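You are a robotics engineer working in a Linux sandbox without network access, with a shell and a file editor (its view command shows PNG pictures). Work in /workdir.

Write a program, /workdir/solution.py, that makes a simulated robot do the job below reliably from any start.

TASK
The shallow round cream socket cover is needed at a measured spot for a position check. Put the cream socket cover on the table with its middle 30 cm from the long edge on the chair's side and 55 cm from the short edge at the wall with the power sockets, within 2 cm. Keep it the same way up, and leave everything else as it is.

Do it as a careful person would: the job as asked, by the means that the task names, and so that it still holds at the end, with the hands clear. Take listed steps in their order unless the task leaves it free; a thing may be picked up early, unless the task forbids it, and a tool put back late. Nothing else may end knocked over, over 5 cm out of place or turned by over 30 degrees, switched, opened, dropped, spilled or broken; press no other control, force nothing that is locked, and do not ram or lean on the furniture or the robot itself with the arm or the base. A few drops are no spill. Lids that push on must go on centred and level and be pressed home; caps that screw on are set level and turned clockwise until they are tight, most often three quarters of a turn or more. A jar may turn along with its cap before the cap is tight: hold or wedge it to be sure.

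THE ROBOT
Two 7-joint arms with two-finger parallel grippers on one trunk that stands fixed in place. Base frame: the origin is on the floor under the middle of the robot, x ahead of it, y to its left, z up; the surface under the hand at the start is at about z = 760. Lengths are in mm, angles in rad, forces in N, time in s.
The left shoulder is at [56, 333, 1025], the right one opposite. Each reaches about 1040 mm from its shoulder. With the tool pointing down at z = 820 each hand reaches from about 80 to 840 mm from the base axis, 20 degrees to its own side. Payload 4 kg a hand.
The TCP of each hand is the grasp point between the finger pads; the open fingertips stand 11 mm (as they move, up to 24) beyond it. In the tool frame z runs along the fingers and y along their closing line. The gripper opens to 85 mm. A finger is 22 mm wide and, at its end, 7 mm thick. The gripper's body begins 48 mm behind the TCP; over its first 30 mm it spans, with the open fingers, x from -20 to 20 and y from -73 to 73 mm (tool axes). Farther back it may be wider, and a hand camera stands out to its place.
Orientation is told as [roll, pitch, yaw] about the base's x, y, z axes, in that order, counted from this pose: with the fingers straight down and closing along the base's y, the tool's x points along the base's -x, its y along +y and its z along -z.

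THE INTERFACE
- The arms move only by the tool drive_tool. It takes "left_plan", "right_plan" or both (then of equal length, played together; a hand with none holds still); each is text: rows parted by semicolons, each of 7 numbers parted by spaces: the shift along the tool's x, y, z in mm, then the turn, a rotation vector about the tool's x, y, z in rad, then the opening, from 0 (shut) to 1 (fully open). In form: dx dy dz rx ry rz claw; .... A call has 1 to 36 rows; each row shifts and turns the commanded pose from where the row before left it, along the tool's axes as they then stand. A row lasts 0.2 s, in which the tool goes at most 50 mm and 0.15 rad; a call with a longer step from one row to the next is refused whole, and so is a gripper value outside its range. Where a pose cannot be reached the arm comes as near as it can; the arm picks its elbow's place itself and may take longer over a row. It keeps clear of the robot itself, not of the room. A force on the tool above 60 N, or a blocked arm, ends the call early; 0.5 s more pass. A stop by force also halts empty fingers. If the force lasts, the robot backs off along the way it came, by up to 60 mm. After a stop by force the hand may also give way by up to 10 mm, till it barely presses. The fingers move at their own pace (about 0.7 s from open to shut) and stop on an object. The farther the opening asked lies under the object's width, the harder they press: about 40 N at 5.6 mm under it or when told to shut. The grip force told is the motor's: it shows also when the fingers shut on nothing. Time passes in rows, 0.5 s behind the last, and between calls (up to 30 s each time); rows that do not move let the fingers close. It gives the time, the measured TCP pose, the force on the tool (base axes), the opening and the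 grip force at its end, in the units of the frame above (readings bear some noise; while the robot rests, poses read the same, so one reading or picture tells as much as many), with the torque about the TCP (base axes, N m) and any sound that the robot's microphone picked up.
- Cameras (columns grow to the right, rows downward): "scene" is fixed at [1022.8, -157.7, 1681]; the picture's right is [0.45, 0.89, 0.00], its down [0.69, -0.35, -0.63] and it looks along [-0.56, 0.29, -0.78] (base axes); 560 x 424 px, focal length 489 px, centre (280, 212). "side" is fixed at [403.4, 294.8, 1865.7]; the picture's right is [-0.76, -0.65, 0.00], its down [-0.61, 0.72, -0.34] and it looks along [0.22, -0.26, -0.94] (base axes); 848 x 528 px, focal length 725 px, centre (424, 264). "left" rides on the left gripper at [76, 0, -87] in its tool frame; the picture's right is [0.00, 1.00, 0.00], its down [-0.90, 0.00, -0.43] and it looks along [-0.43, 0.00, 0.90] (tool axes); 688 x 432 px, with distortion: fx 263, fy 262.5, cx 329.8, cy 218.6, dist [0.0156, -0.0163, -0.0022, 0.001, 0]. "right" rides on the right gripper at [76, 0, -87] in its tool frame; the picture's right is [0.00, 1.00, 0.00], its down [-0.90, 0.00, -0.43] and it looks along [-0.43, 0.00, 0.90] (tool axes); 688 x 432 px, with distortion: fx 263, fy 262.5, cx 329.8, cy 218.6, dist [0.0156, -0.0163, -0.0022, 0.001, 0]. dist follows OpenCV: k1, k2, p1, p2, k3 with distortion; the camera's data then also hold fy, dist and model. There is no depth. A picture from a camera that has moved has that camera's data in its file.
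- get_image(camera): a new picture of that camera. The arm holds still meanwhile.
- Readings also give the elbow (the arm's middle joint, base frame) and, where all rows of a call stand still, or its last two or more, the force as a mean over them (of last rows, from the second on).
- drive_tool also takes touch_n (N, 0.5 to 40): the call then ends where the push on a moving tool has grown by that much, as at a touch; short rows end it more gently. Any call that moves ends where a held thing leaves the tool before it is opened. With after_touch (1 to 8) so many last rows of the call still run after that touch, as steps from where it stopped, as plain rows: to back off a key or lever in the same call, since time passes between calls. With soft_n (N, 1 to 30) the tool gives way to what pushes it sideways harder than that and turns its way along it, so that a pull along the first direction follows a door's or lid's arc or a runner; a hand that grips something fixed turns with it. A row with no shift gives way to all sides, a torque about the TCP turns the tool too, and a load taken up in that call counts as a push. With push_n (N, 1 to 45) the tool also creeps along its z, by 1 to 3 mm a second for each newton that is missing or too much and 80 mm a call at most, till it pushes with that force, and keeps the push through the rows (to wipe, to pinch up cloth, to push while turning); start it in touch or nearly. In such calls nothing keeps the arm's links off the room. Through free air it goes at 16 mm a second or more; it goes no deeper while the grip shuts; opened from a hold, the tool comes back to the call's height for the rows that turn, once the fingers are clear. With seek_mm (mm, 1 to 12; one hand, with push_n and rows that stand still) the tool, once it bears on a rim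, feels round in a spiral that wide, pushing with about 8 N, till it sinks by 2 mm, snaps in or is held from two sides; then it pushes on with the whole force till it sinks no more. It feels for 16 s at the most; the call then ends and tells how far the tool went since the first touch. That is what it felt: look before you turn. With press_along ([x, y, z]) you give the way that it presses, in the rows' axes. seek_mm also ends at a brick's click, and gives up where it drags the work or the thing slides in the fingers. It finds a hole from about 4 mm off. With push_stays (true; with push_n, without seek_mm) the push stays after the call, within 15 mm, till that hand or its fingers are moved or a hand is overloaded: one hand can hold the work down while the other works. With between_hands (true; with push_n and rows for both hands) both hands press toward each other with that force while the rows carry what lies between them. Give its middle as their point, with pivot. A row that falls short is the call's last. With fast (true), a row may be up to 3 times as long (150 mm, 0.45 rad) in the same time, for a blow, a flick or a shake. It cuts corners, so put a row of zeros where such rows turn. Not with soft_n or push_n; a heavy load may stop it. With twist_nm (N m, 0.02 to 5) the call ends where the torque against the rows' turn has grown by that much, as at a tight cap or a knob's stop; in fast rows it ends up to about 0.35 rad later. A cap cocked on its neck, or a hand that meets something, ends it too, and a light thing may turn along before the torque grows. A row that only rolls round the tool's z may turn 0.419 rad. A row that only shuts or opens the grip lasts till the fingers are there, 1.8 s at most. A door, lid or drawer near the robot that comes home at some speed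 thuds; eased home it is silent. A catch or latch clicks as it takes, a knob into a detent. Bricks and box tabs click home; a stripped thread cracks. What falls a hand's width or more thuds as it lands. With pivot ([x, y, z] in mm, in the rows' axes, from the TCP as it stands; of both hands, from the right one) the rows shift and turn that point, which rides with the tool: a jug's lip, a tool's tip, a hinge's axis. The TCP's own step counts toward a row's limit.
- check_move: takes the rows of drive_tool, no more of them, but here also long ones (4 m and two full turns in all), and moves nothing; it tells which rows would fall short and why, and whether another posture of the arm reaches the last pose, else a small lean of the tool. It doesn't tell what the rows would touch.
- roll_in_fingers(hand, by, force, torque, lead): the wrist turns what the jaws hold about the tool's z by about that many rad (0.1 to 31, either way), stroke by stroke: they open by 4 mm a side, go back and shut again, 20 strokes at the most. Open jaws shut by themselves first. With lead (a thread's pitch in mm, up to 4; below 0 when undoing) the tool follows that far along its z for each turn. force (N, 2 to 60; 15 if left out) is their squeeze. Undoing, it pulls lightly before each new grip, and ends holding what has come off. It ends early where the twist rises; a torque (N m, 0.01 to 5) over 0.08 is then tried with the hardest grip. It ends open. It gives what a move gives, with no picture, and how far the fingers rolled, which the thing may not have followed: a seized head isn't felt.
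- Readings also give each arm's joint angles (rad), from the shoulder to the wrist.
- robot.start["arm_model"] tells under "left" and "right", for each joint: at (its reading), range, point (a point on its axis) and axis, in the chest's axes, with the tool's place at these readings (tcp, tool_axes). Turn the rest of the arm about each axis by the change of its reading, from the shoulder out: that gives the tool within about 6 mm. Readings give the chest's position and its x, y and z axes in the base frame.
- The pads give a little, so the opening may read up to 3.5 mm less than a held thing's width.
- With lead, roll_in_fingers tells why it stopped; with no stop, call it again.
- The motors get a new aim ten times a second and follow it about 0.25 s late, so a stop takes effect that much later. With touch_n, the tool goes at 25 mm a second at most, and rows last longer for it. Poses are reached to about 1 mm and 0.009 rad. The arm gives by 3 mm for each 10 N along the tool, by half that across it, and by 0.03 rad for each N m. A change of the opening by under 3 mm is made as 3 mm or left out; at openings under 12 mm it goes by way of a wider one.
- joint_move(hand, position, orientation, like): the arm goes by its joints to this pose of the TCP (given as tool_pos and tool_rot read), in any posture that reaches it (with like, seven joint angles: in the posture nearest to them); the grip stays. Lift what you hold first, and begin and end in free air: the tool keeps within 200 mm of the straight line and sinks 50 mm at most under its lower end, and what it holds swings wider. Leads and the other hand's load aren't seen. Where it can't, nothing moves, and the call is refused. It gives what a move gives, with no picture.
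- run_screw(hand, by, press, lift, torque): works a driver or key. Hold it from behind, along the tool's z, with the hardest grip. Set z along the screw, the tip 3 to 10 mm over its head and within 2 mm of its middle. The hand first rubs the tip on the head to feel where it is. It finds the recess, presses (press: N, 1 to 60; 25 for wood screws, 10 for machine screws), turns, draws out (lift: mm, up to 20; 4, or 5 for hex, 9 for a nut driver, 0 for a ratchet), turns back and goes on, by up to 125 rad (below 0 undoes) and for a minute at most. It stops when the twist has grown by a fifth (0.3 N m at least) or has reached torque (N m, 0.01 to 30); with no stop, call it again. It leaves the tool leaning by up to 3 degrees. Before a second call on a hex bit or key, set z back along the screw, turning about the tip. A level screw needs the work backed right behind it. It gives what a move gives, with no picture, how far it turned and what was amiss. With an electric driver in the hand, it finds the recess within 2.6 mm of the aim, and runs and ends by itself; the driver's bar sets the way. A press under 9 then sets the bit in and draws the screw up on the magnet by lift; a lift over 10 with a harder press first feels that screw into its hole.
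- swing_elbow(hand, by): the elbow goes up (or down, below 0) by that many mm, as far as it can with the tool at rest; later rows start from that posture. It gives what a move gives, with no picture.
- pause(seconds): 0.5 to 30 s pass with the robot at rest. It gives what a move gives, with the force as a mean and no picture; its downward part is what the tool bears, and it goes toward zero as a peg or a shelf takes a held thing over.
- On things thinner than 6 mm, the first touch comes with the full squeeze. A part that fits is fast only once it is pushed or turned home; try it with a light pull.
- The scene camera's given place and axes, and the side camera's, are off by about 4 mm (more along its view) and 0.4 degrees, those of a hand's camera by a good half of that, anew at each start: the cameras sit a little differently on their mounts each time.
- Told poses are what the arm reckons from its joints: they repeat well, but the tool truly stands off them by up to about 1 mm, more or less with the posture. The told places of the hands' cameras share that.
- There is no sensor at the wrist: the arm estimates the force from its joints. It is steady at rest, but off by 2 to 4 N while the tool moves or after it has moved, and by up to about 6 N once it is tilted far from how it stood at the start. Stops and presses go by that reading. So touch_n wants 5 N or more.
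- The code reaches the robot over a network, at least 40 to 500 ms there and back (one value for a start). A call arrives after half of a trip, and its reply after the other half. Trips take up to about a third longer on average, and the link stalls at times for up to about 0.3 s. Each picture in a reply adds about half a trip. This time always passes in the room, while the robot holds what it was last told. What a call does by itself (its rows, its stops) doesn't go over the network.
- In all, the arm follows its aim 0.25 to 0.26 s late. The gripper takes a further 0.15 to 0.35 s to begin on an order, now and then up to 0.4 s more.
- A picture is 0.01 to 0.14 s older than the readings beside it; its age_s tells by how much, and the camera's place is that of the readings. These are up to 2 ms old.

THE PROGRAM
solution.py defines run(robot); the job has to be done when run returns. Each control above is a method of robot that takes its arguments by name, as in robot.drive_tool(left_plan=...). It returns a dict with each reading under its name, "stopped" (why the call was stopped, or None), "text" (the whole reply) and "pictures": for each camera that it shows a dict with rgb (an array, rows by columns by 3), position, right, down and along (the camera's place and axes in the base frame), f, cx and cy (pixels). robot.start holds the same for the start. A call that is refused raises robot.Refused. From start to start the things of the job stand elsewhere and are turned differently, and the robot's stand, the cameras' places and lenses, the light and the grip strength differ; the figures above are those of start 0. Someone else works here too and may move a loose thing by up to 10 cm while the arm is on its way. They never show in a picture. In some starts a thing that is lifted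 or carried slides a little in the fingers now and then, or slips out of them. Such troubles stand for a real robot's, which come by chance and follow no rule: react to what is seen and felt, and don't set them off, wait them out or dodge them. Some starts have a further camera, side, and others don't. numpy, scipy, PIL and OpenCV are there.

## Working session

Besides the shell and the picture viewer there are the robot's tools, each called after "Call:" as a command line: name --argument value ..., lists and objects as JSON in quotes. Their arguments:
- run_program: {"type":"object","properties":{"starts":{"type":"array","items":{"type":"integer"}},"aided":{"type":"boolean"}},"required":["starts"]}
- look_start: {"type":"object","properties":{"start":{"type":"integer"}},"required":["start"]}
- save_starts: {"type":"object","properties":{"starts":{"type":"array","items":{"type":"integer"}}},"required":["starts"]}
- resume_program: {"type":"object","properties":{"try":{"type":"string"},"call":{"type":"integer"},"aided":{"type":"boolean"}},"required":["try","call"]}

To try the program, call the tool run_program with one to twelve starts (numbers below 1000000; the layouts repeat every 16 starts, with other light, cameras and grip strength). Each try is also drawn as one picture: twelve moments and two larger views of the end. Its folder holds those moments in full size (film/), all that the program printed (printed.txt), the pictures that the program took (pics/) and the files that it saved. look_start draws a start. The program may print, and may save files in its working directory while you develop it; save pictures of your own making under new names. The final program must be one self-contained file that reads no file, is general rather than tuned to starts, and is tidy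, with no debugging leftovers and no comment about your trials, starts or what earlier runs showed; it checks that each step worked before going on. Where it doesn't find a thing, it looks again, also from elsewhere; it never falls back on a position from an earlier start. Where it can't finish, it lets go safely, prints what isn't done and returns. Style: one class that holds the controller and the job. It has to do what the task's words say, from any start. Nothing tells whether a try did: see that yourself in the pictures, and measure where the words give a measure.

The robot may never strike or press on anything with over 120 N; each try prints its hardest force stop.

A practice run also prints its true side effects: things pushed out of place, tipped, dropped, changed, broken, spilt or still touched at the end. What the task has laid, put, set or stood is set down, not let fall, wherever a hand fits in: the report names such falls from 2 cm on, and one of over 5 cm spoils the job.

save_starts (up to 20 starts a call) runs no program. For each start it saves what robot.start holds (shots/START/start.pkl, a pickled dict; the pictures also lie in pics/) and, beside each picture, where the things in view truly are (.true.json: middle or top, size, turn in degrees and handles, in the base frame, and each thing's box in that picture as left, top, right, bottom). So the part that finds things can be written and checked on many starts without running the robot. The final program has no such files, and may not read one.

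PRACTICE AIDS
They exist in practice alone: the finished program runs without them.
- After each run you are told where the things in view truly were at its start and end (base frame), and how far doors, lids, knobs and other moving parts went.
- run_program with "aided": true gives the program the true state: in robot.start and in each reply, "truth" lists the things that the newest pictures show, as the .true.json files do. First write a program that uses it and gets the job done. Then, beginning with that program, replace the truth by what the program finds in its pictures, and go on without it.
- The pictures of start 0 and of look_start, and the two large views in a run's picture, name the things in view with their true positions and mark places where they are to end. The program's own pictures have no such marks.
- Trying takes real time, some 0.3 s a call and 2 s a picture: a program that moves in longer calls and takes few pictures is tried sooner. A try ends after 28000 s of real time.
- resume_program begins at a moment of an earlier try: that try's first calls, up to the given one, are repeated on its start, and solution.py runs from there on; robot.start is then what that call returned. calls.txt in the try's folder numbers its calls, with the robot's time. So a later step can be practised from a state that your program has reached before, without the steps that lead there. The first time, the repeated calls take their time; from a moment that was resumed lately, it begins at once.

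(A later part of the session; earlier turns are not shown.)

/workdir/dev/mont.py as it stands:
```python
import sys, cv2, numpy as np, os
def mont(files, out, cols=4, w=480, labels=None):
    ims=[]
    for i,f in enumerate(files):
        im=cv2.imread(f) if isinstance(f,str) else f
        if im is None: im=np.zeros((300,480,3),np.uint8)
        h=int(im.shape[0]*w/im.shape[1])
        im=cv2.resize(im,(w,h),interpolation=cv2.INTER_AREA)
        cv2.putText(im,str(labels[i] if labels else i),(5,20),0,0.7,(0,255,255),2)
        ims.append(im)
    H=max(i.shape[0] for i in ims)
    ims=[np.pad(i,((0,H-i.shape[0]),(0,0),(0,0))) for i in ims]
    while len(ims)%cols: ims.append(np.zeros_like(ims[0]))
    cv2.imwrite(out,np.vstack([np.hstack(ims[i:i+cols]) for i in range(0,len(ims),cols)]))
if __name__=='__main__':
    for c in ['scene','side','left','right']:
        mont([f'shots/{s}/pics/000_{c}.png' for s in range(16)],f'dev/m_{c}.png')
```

View /workdir/dev/m_scene.png

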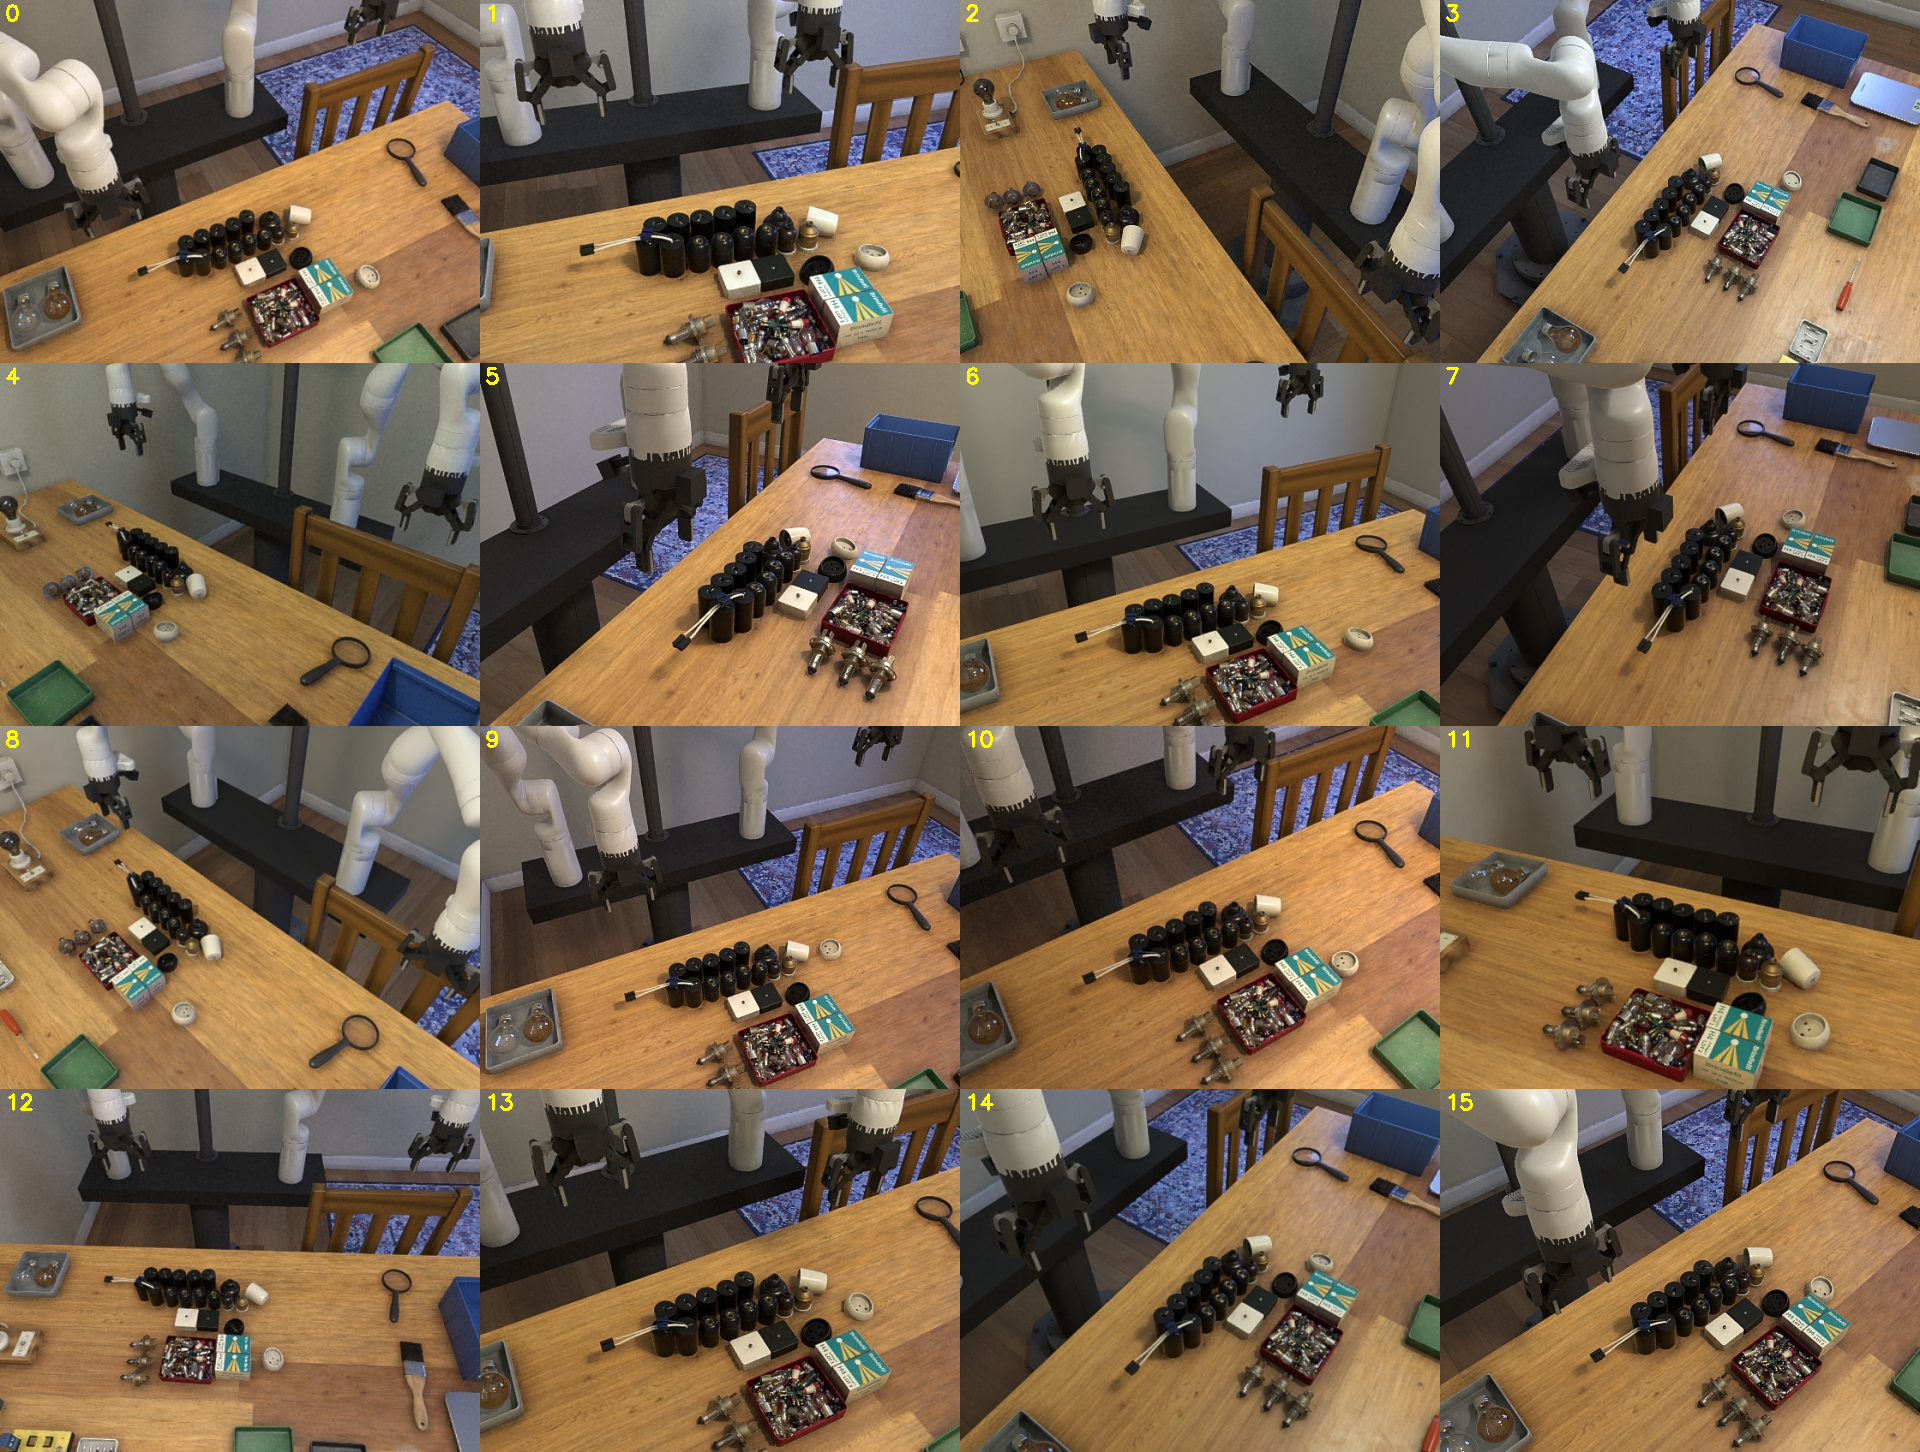

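View /workdir/dev/m_side.png

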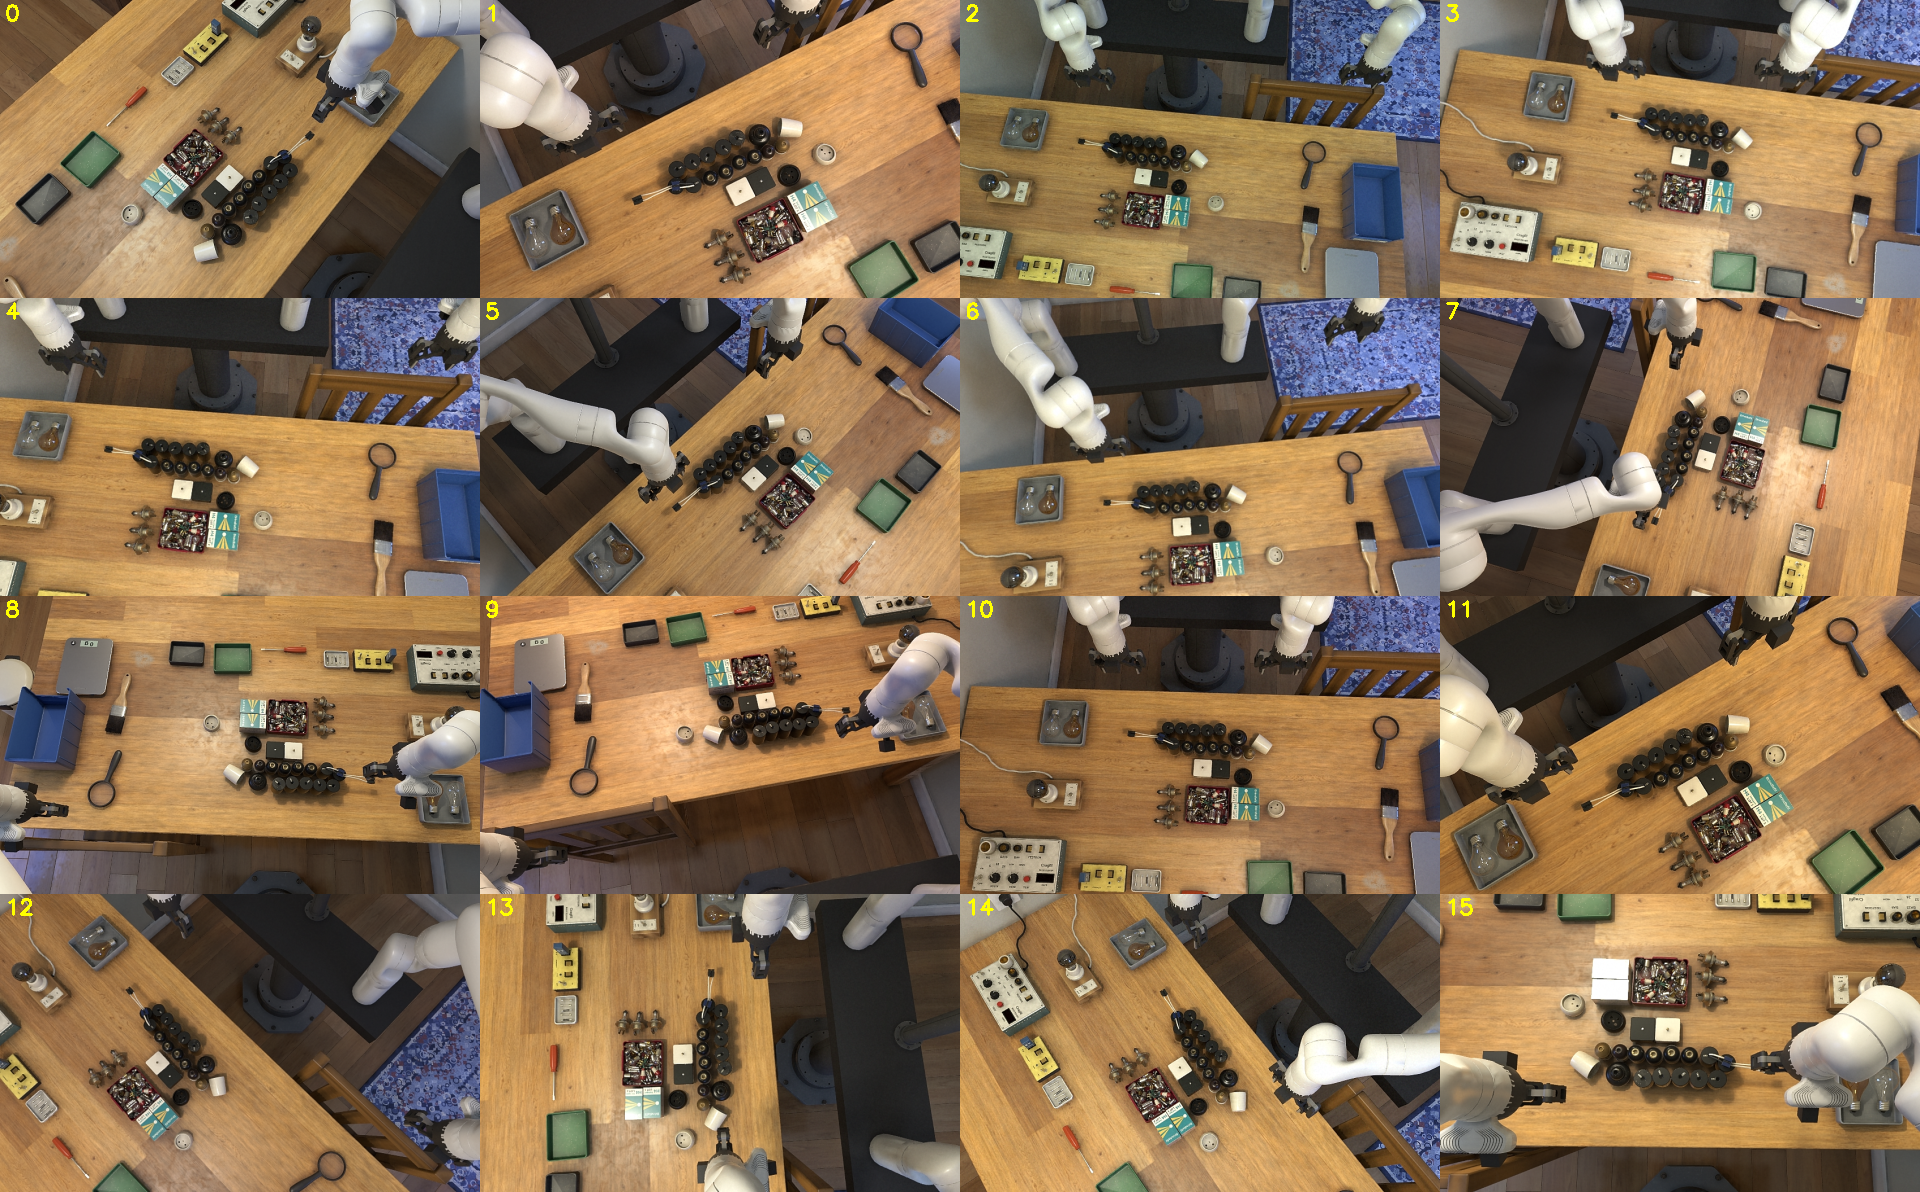

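View /workdir/dev/m_left.png

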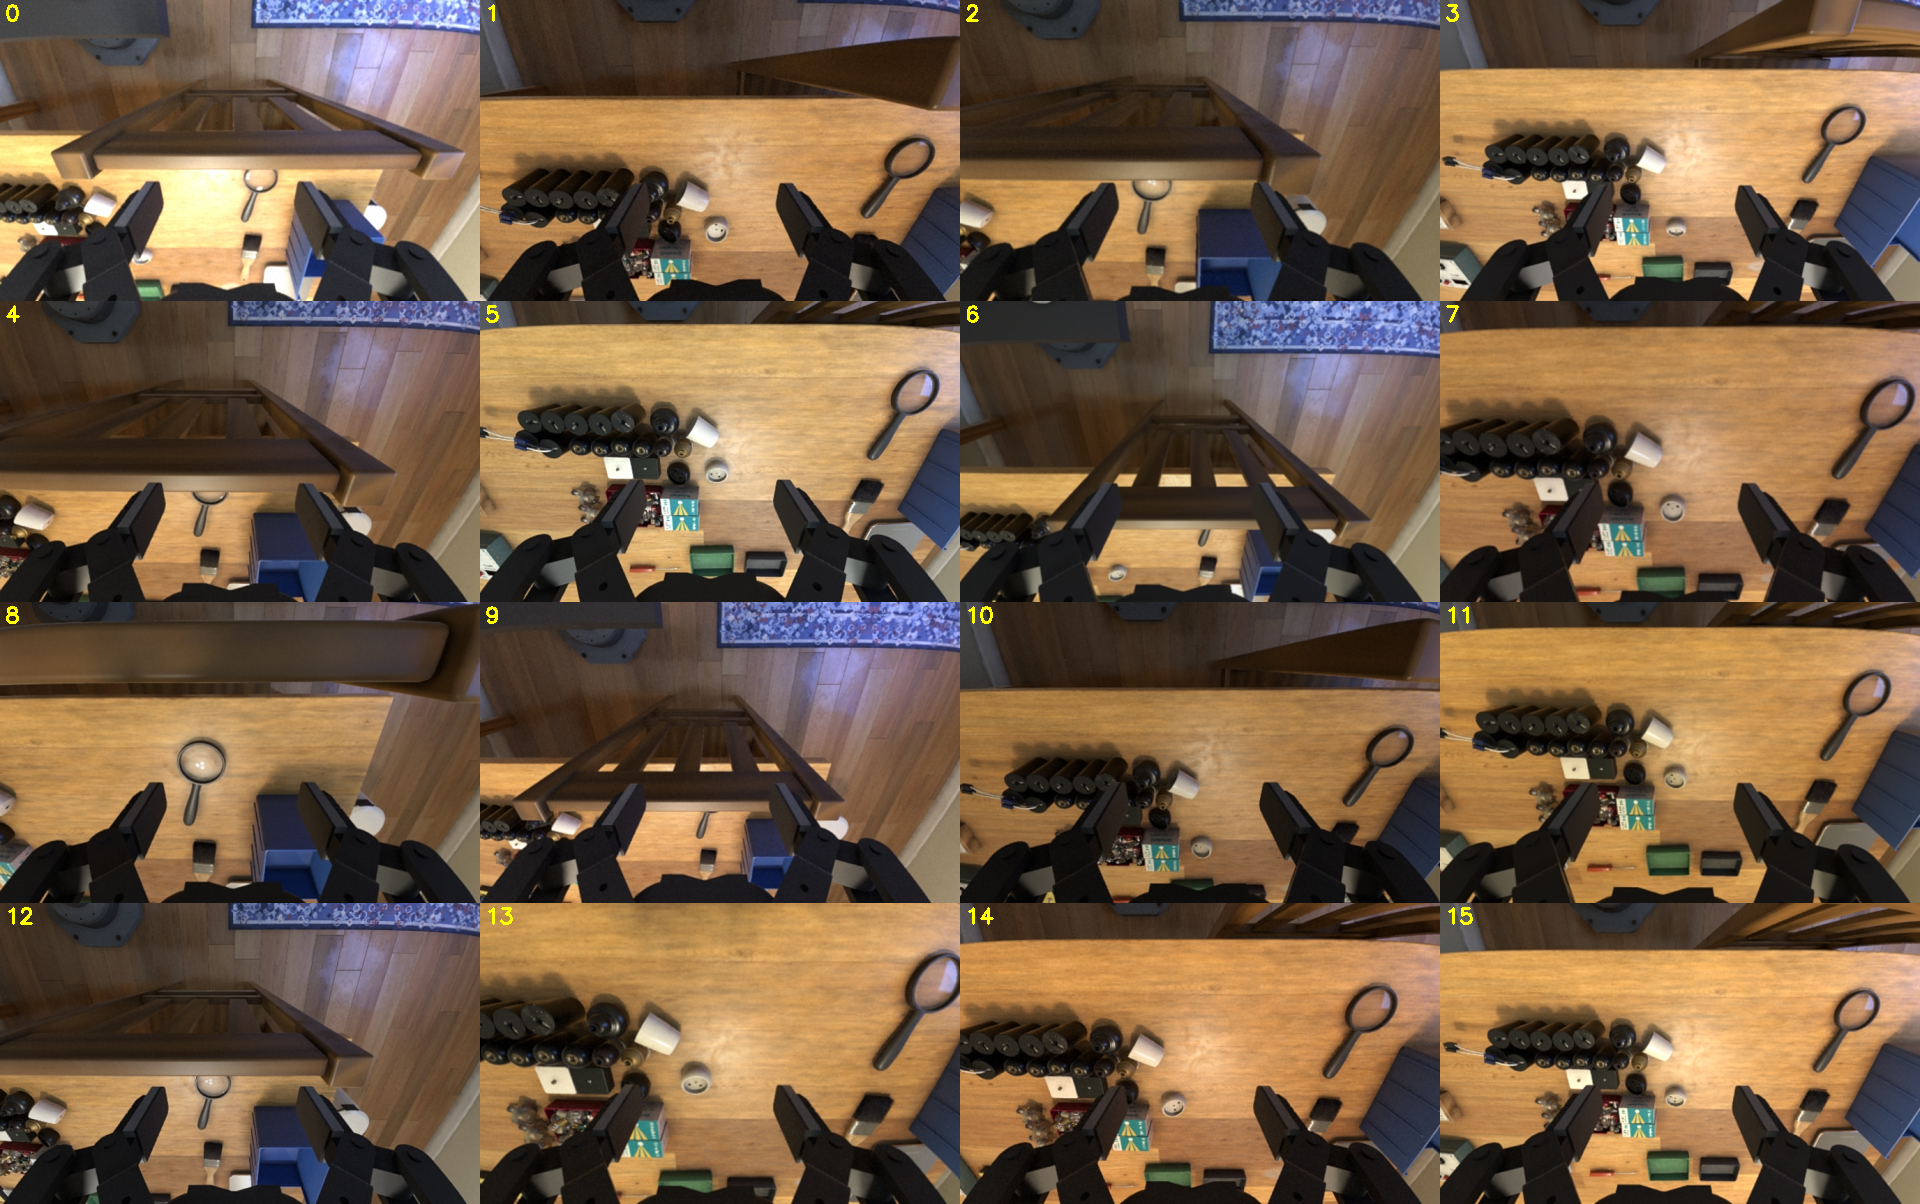

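View /workdir/dev/m_right.png

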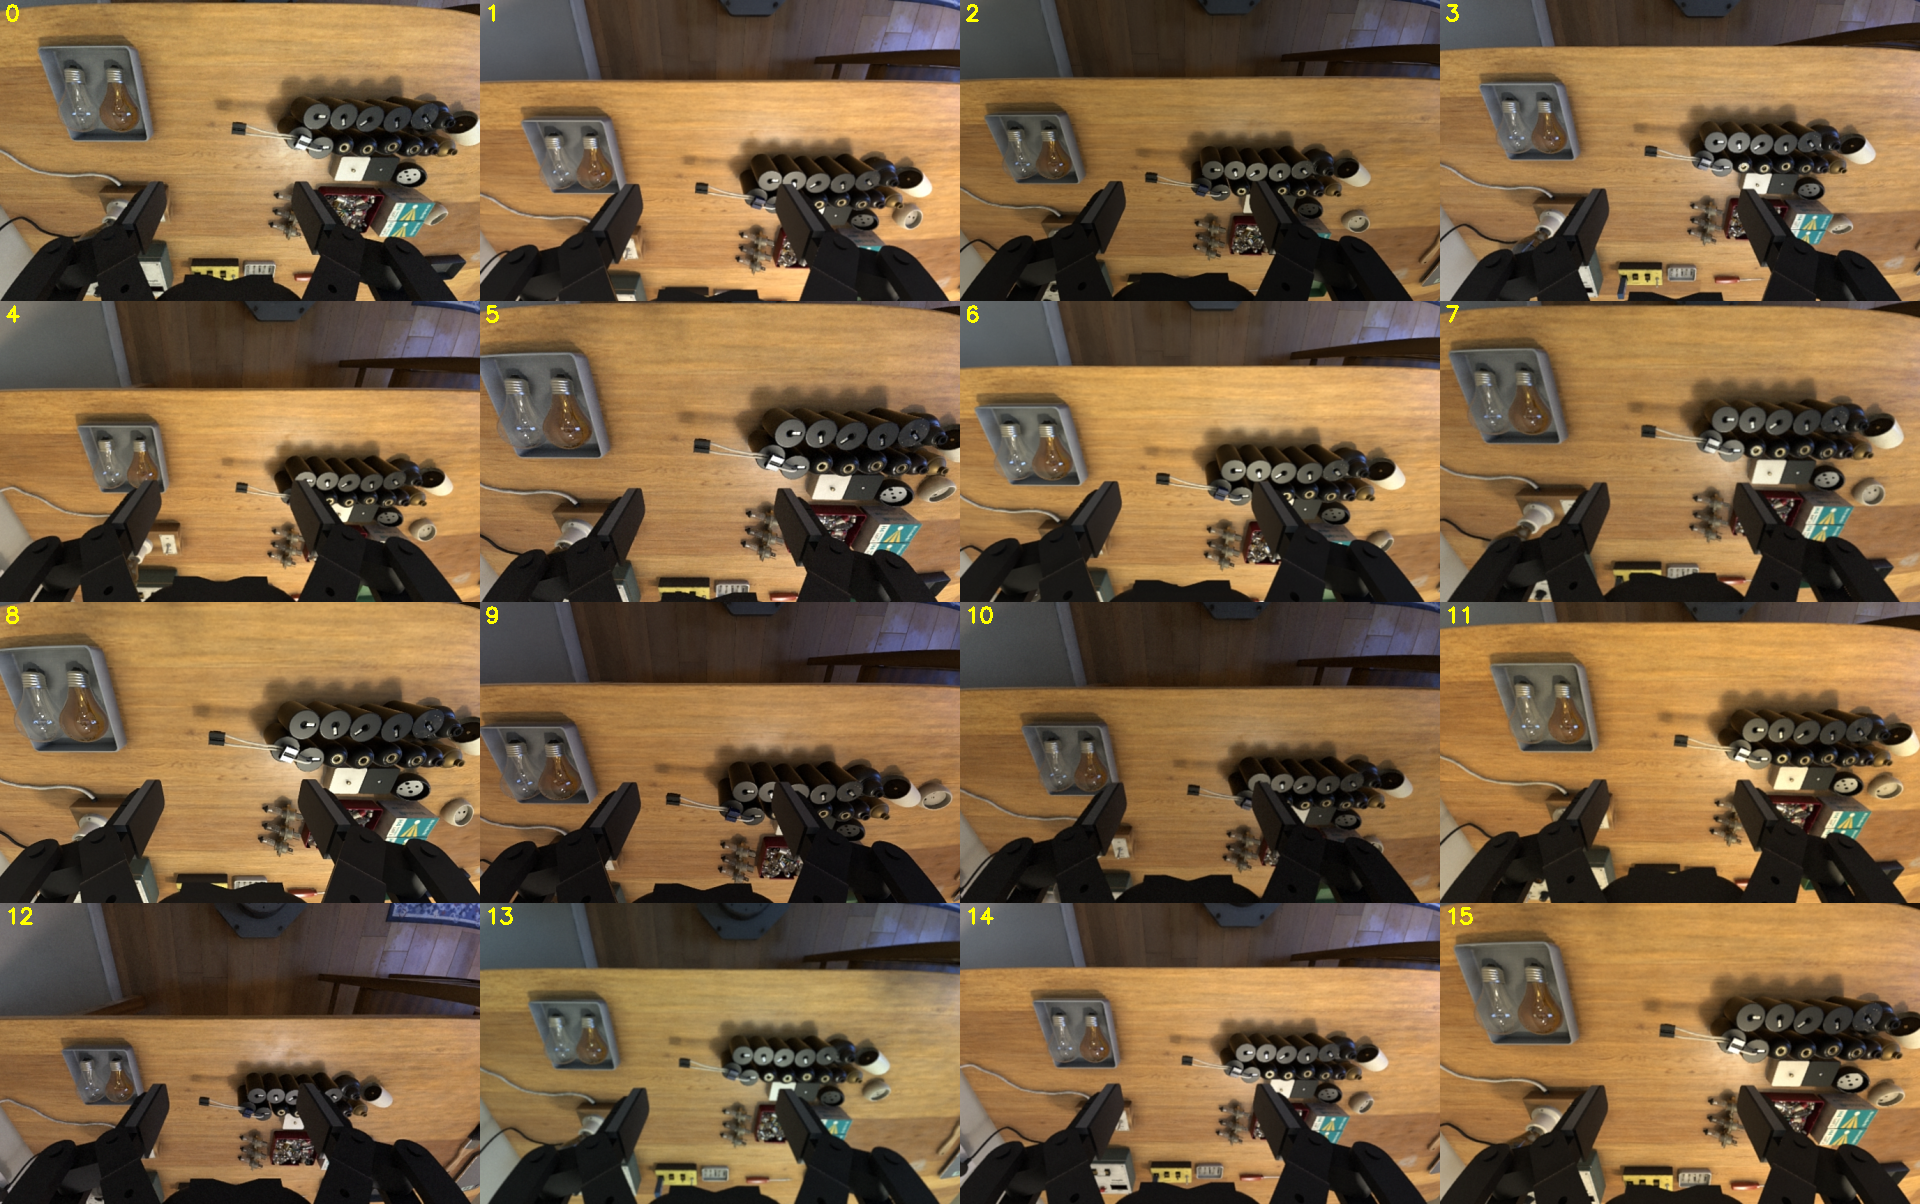

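```bash
cd /workdir; python3 -c "
import pickle, pprint
d=pickle.load(open('shots/13/start.pkl','rb'))
pprint.pprint(d['arm_model'],width=160)
for k,v in d['pictures'].items(): print(k,{a:b for a,b in v.items() if a!='rgb'})
"
cat > dev/geo.py <<'E'
import numpy as np, cv2, pickle
def project(p, P):
    P=np.asarray(P,float); d=P-np.asarray(p['position'])
    z=d@np.asarray(p['along']); x=d@np.asarray(p['right'])/z; y=d@np.asarray(p['down'])/z
    if 'dist' in p:
        k1,k2,p1,p2,k3=p['dist']; r2=x*x+y*y; g=1+k1*r2+k2*r2**2+k3*r2**3
        bad=r2>3.0
        x,y=x*g+2*p1*x*y+p2*(r2+2*x*x), y*g+p1*(r2+2*y*y)+2*p2*x*y
        x=np.where(bad,-9,x)
    u=p['cx']+p['f']*x; v=p['cy']+p.get('fy',p['f'])*y
    return np.stack([np.where(z>0,u,-1e4),v],-1)
def ortho(p,x0,x1,y0,y1,z=760,res=1.0):
    xs=np.arange(x1,x0,-res); ys=np.arange(y1,y0,-res)
    X,Y=np.meshgrid(xs,ys,indexing='ij')
    uv=project(p,np.stack([X,Y,np.full_like(X,z)],-1)).astype(np.float32)
    return cv2.remap(np.ascontiguousarray(p['rgb'][...,::-1]),uv[...,0]-.5,uv[...,1]-.5,cv2.INTER_LINEAR)
def grid(im,x0,x1,y0,y1,res=1.0,step=100):
    for x in range(int(np.ceil(x0/step))*step,int(x1),step):
        r=int((x1-x)/res); cv2.line(im,(0,r),(im.shape[1],r),(255,255,0),1); cv2.putText(im,str(x),(2,r-2),0,.5,(255,255,0),1)
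    for y in range(int(np.ceil(y0/step))*step,int(y1),step):
        c=int((y1-y)/res); cv2.line(im,(c,0),(c,im.shape[0]),(255,255,0),1); cv2.putText(im,str(y),(c+2,12),0,.5,(255,255,0),1)
    return im
E
cd dev; python3 -c "
from geo import *
d=pickle.load(open('../shots/14/start.pkl','rb'))
b=(200,1400,-950,900)
im=grid(ortho(d['pictures']['side'],*b),*b)
cv2.circle(im,(900+270,1400-718),28,(0,0,255),2)
cv2.imwrite('o.png',im)"
```

```text
{'left': {'at': [-0.58521, 0.78871, -1.28002, 1.52751, 0.76149, 1.39749, 2.39442],
          'axis': [[0.0, 0.0, -1.0],
                   [-0.5524, 0.8336, 0.0],
                   [0.5914, 0.3918, 0.7048],
                   [0.4045, 0.612, -0.6796],
                   [0.7226, -0.6694, -0.1727],
                   [0.6796, 0.7336, 0.0],
                   [-0.0002, 0.0001, -1.0]],
          'point': [[60.0, 330.0, -128.4],
                    [57.0, 334.5, 0.0],
                    [177.9, 422.2, 148.3],
                    [299.8, 500.8, 300.9],
                    [447.8, 357.3, 269.2],
                    [524.2, 286.3, 250.9],
                    [524.1, 286.2, 83.5]],
          'range': [[-3.05433, 3.05433],
                    [-2.19911, 2.19911],
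                    [-3.05433, 3.05433],
                    [0.03491, 2.53073],
                    [-3.05433, 3.05433],
                    [-2.04204, 2.04204],
                    [-3.05433, 3.05433]],
          'slides': [False, False, False, False, False, False, False],
          'tcp': [524.0, 286.2, -58.6],
          'tool_axes': [[-1.0, 0.0, 0.0002], [0.0, 1.0, 0.0001], [-0.0002, 0.0001, -1.0]]},
 'right': {'at': [-0.09687, 0.33894, -0.75276, 1.49522, 0.23265, 1.40063, 2.47261],
           'axis': [[0.0, 0.0, 1.0],
                    [0.0968, 0.9953, 0.0],
                    [-0.3309, 0.0322, -0.9431],
                    [-0.5712, 0.7887, 0.2273],
                    [-0.774, -0.6097, 0.1706],
                    [-0.6188, 0.7856, 0.0],
                    [0.001, 0.0008, 1.0]],
           'point': [[60.0, -330.0, -128.4],
                     [59.5, -335.4, 0.0],
                     [128.5, -348.5, 198.4],
                     [194.4, -350.2, 398.3],
                     [352.1, -218.1, 364.2],
                     [434.0, -153.4, 346.1],
                     [433.7, -153.4, 178.6]],
           'range': [[-3.05433, 3.05433],
                     [-2.19911, 2.19911],
                     [-3.05433, 3.05433],
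                     [0.03491, 2.53073],
                     [-3.05433, 3.05433],
                     [-2.04204, 2.04204],
                     [-3.05433, 3.05433]],
           'slides': [False, False, False, False, False, False, False],
           'tcp': [433.6, -153.5, 36.6],
           'tool_axes': [[-1.0, 0.0018, 0.001], [0.0018, 1.0, -0.0008], [-0.001, -0.0008, -1.0]]}}
scene {'position': array([1026.7, -253.6, 1488.4]), 'right': array([0.4514, 0.8923, 0.    ]), 'down': array([ 0.6475, -0.3276, -0.6881]), 'along': array([-0.614 ,  0.3106, -0.7256]), 'f': 554.9, 'cx': 280.0, 'cy': 212.0, 'age_s': 0.094}
right {'position': array([ 358.2, -153.6, 1148.7]), 'right': array([ 9.0e-04,  1.0e+00, -1.4e-03]), 'down': array([ 9.039e-01, -3.000e-04,  4.277e-01]), 'along': array([ 0.4277, -0.0015, -0.9039]), 'f': 263.0, 'cx': 329.8, 'cy': 218.6, 'fy': 262.5, 'dist': array([ 0.0156, -0.0163, -0.0022,  0.001 ,  0.    ]), 'model': 'radial', 'age_s': 0.039}
left {'position': array([ 448.4,  286.9, 1053.1]), 'right': array([-1.e-03,  1.e+00, -4.e-04]), 'down': array([0.9037, 0.001 , 0.4281]), 'along': array([ 4.281e-01,  1.000e-04, -9.037e-01]), 'f': 263.0, 'cx': 329.8, 'cy': 218.6, 'fy': 262.5, 'dist': array([ 0.0156, -0.0163, -0.0022,  0.001 ,  0.    ]), 'model': 'radial', 'age_s': 0.029}
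side {'position': array([ 526.1,  141. , 1716.1]), 'right': array([-0.9983,  0.0591,  0.    ]), 'down': array([ 0.0584,  0.9863, -0.154 ]), 'along': array([-0.0091, -0.1537, -0.9881]), 'f': 576.0, 'cx': 424.0, 'cy': 264.0, 'age_s': 0.083}
```

View /workdir/dev/o.png

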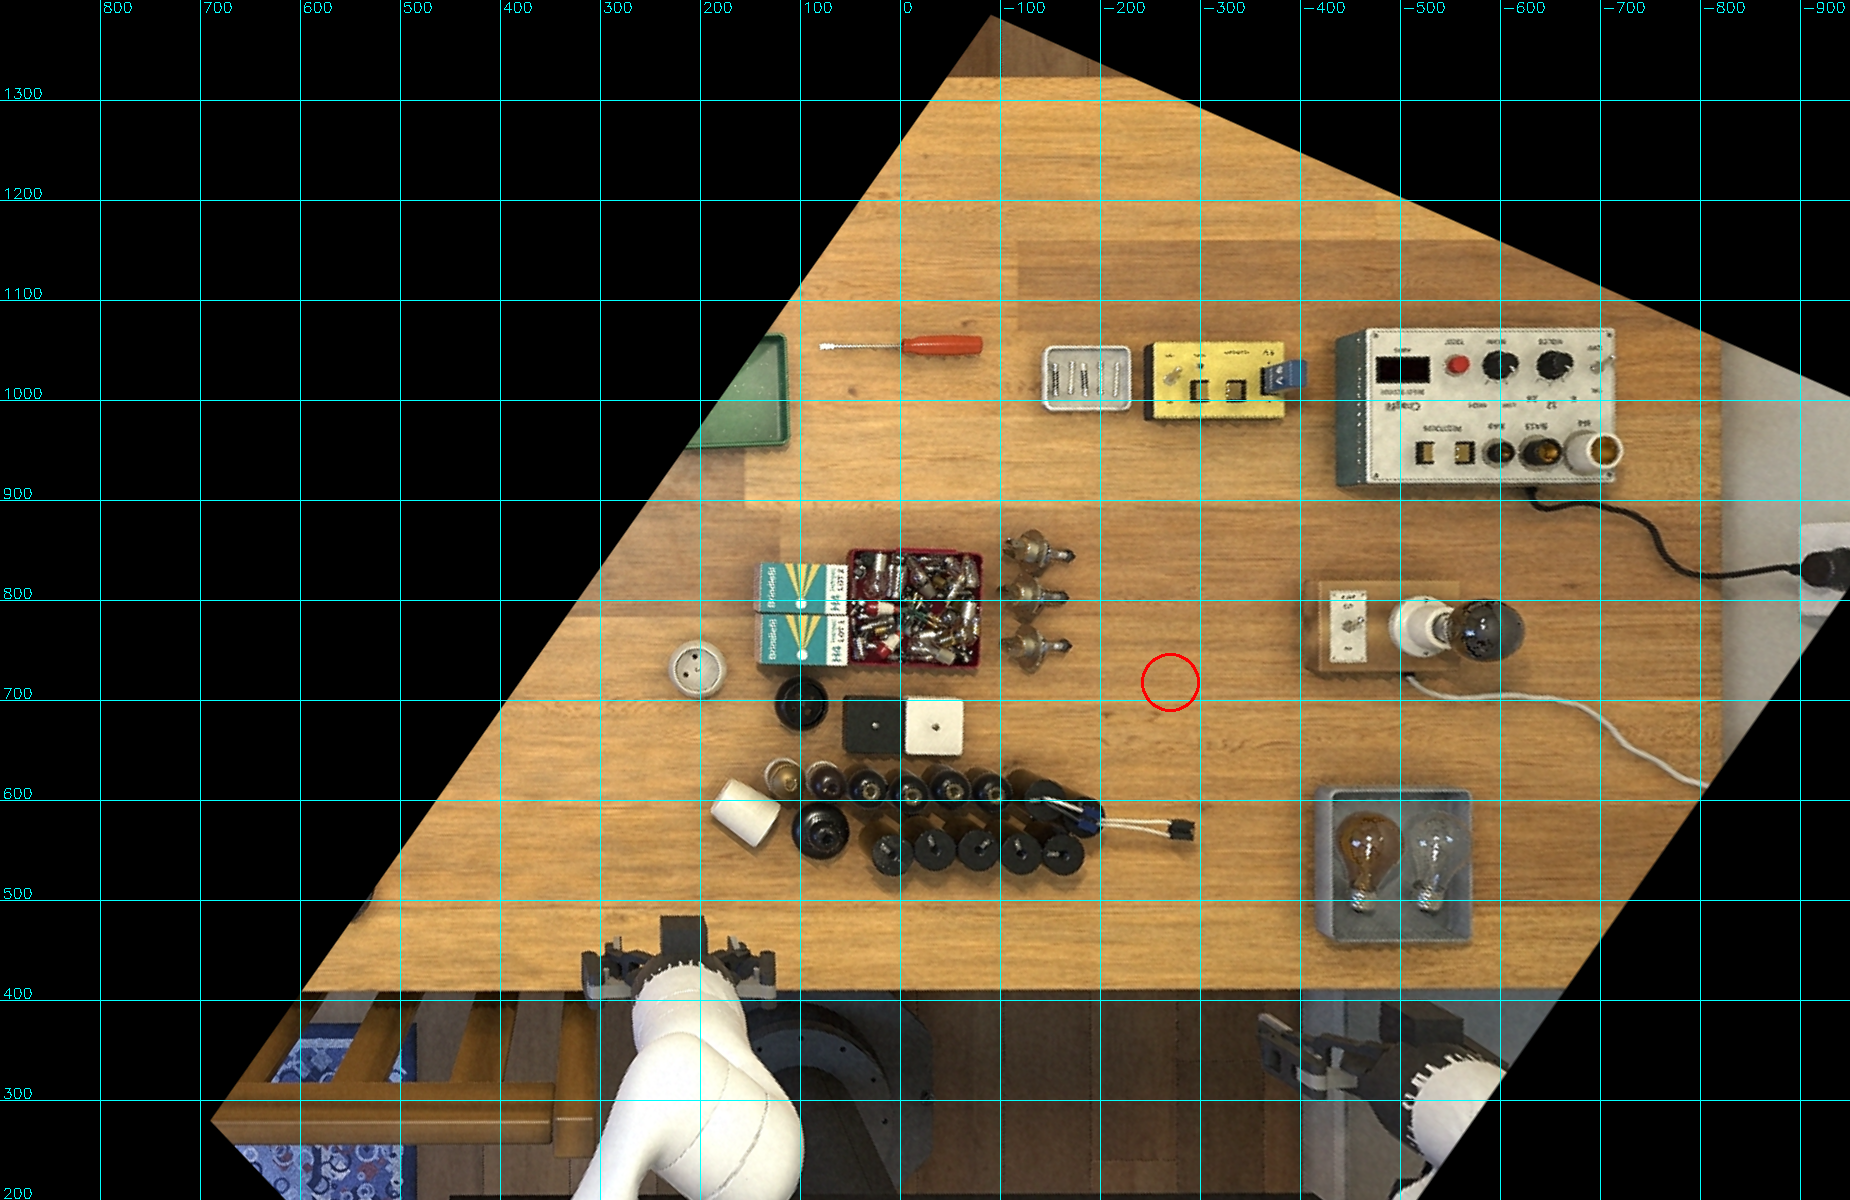

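```bash
cd /workdir/dev; python3 -c "
from geo import *
from mont import mont
ims=[]
for s in range(16):
    d=pickle.load(open(f'../shots/{s}/start.pkl','rb'))
    b=(200,1000,-900,700)
    ims.append(grid(ortho(d['pictures']['side'],*b,res=2.5),*b,res=2.5))
mont(ims,'o.png',cols=3,w=640)
d=pickle.load(open('../shots/13/start.pkl','rb'))
cr=[]
for s,c,P in [(13,'left',(634,262,775)),(13,'scene',(634,262,775)),(13,'right',(634,262,775)),(13,'side',(634,262,775))]:
    p=d['pictures'][c]; u,v=project(p,P).astype(int)
    cr.append(cv2.resize(p['rgb'][v-40:v+40,u-40:u+40,::-1],(480,480),interpolation=cv2.INTER_CUBIC))
cv2.imwrite('c.png',np.hstack(cr))
"
```

```text
(no output)
```

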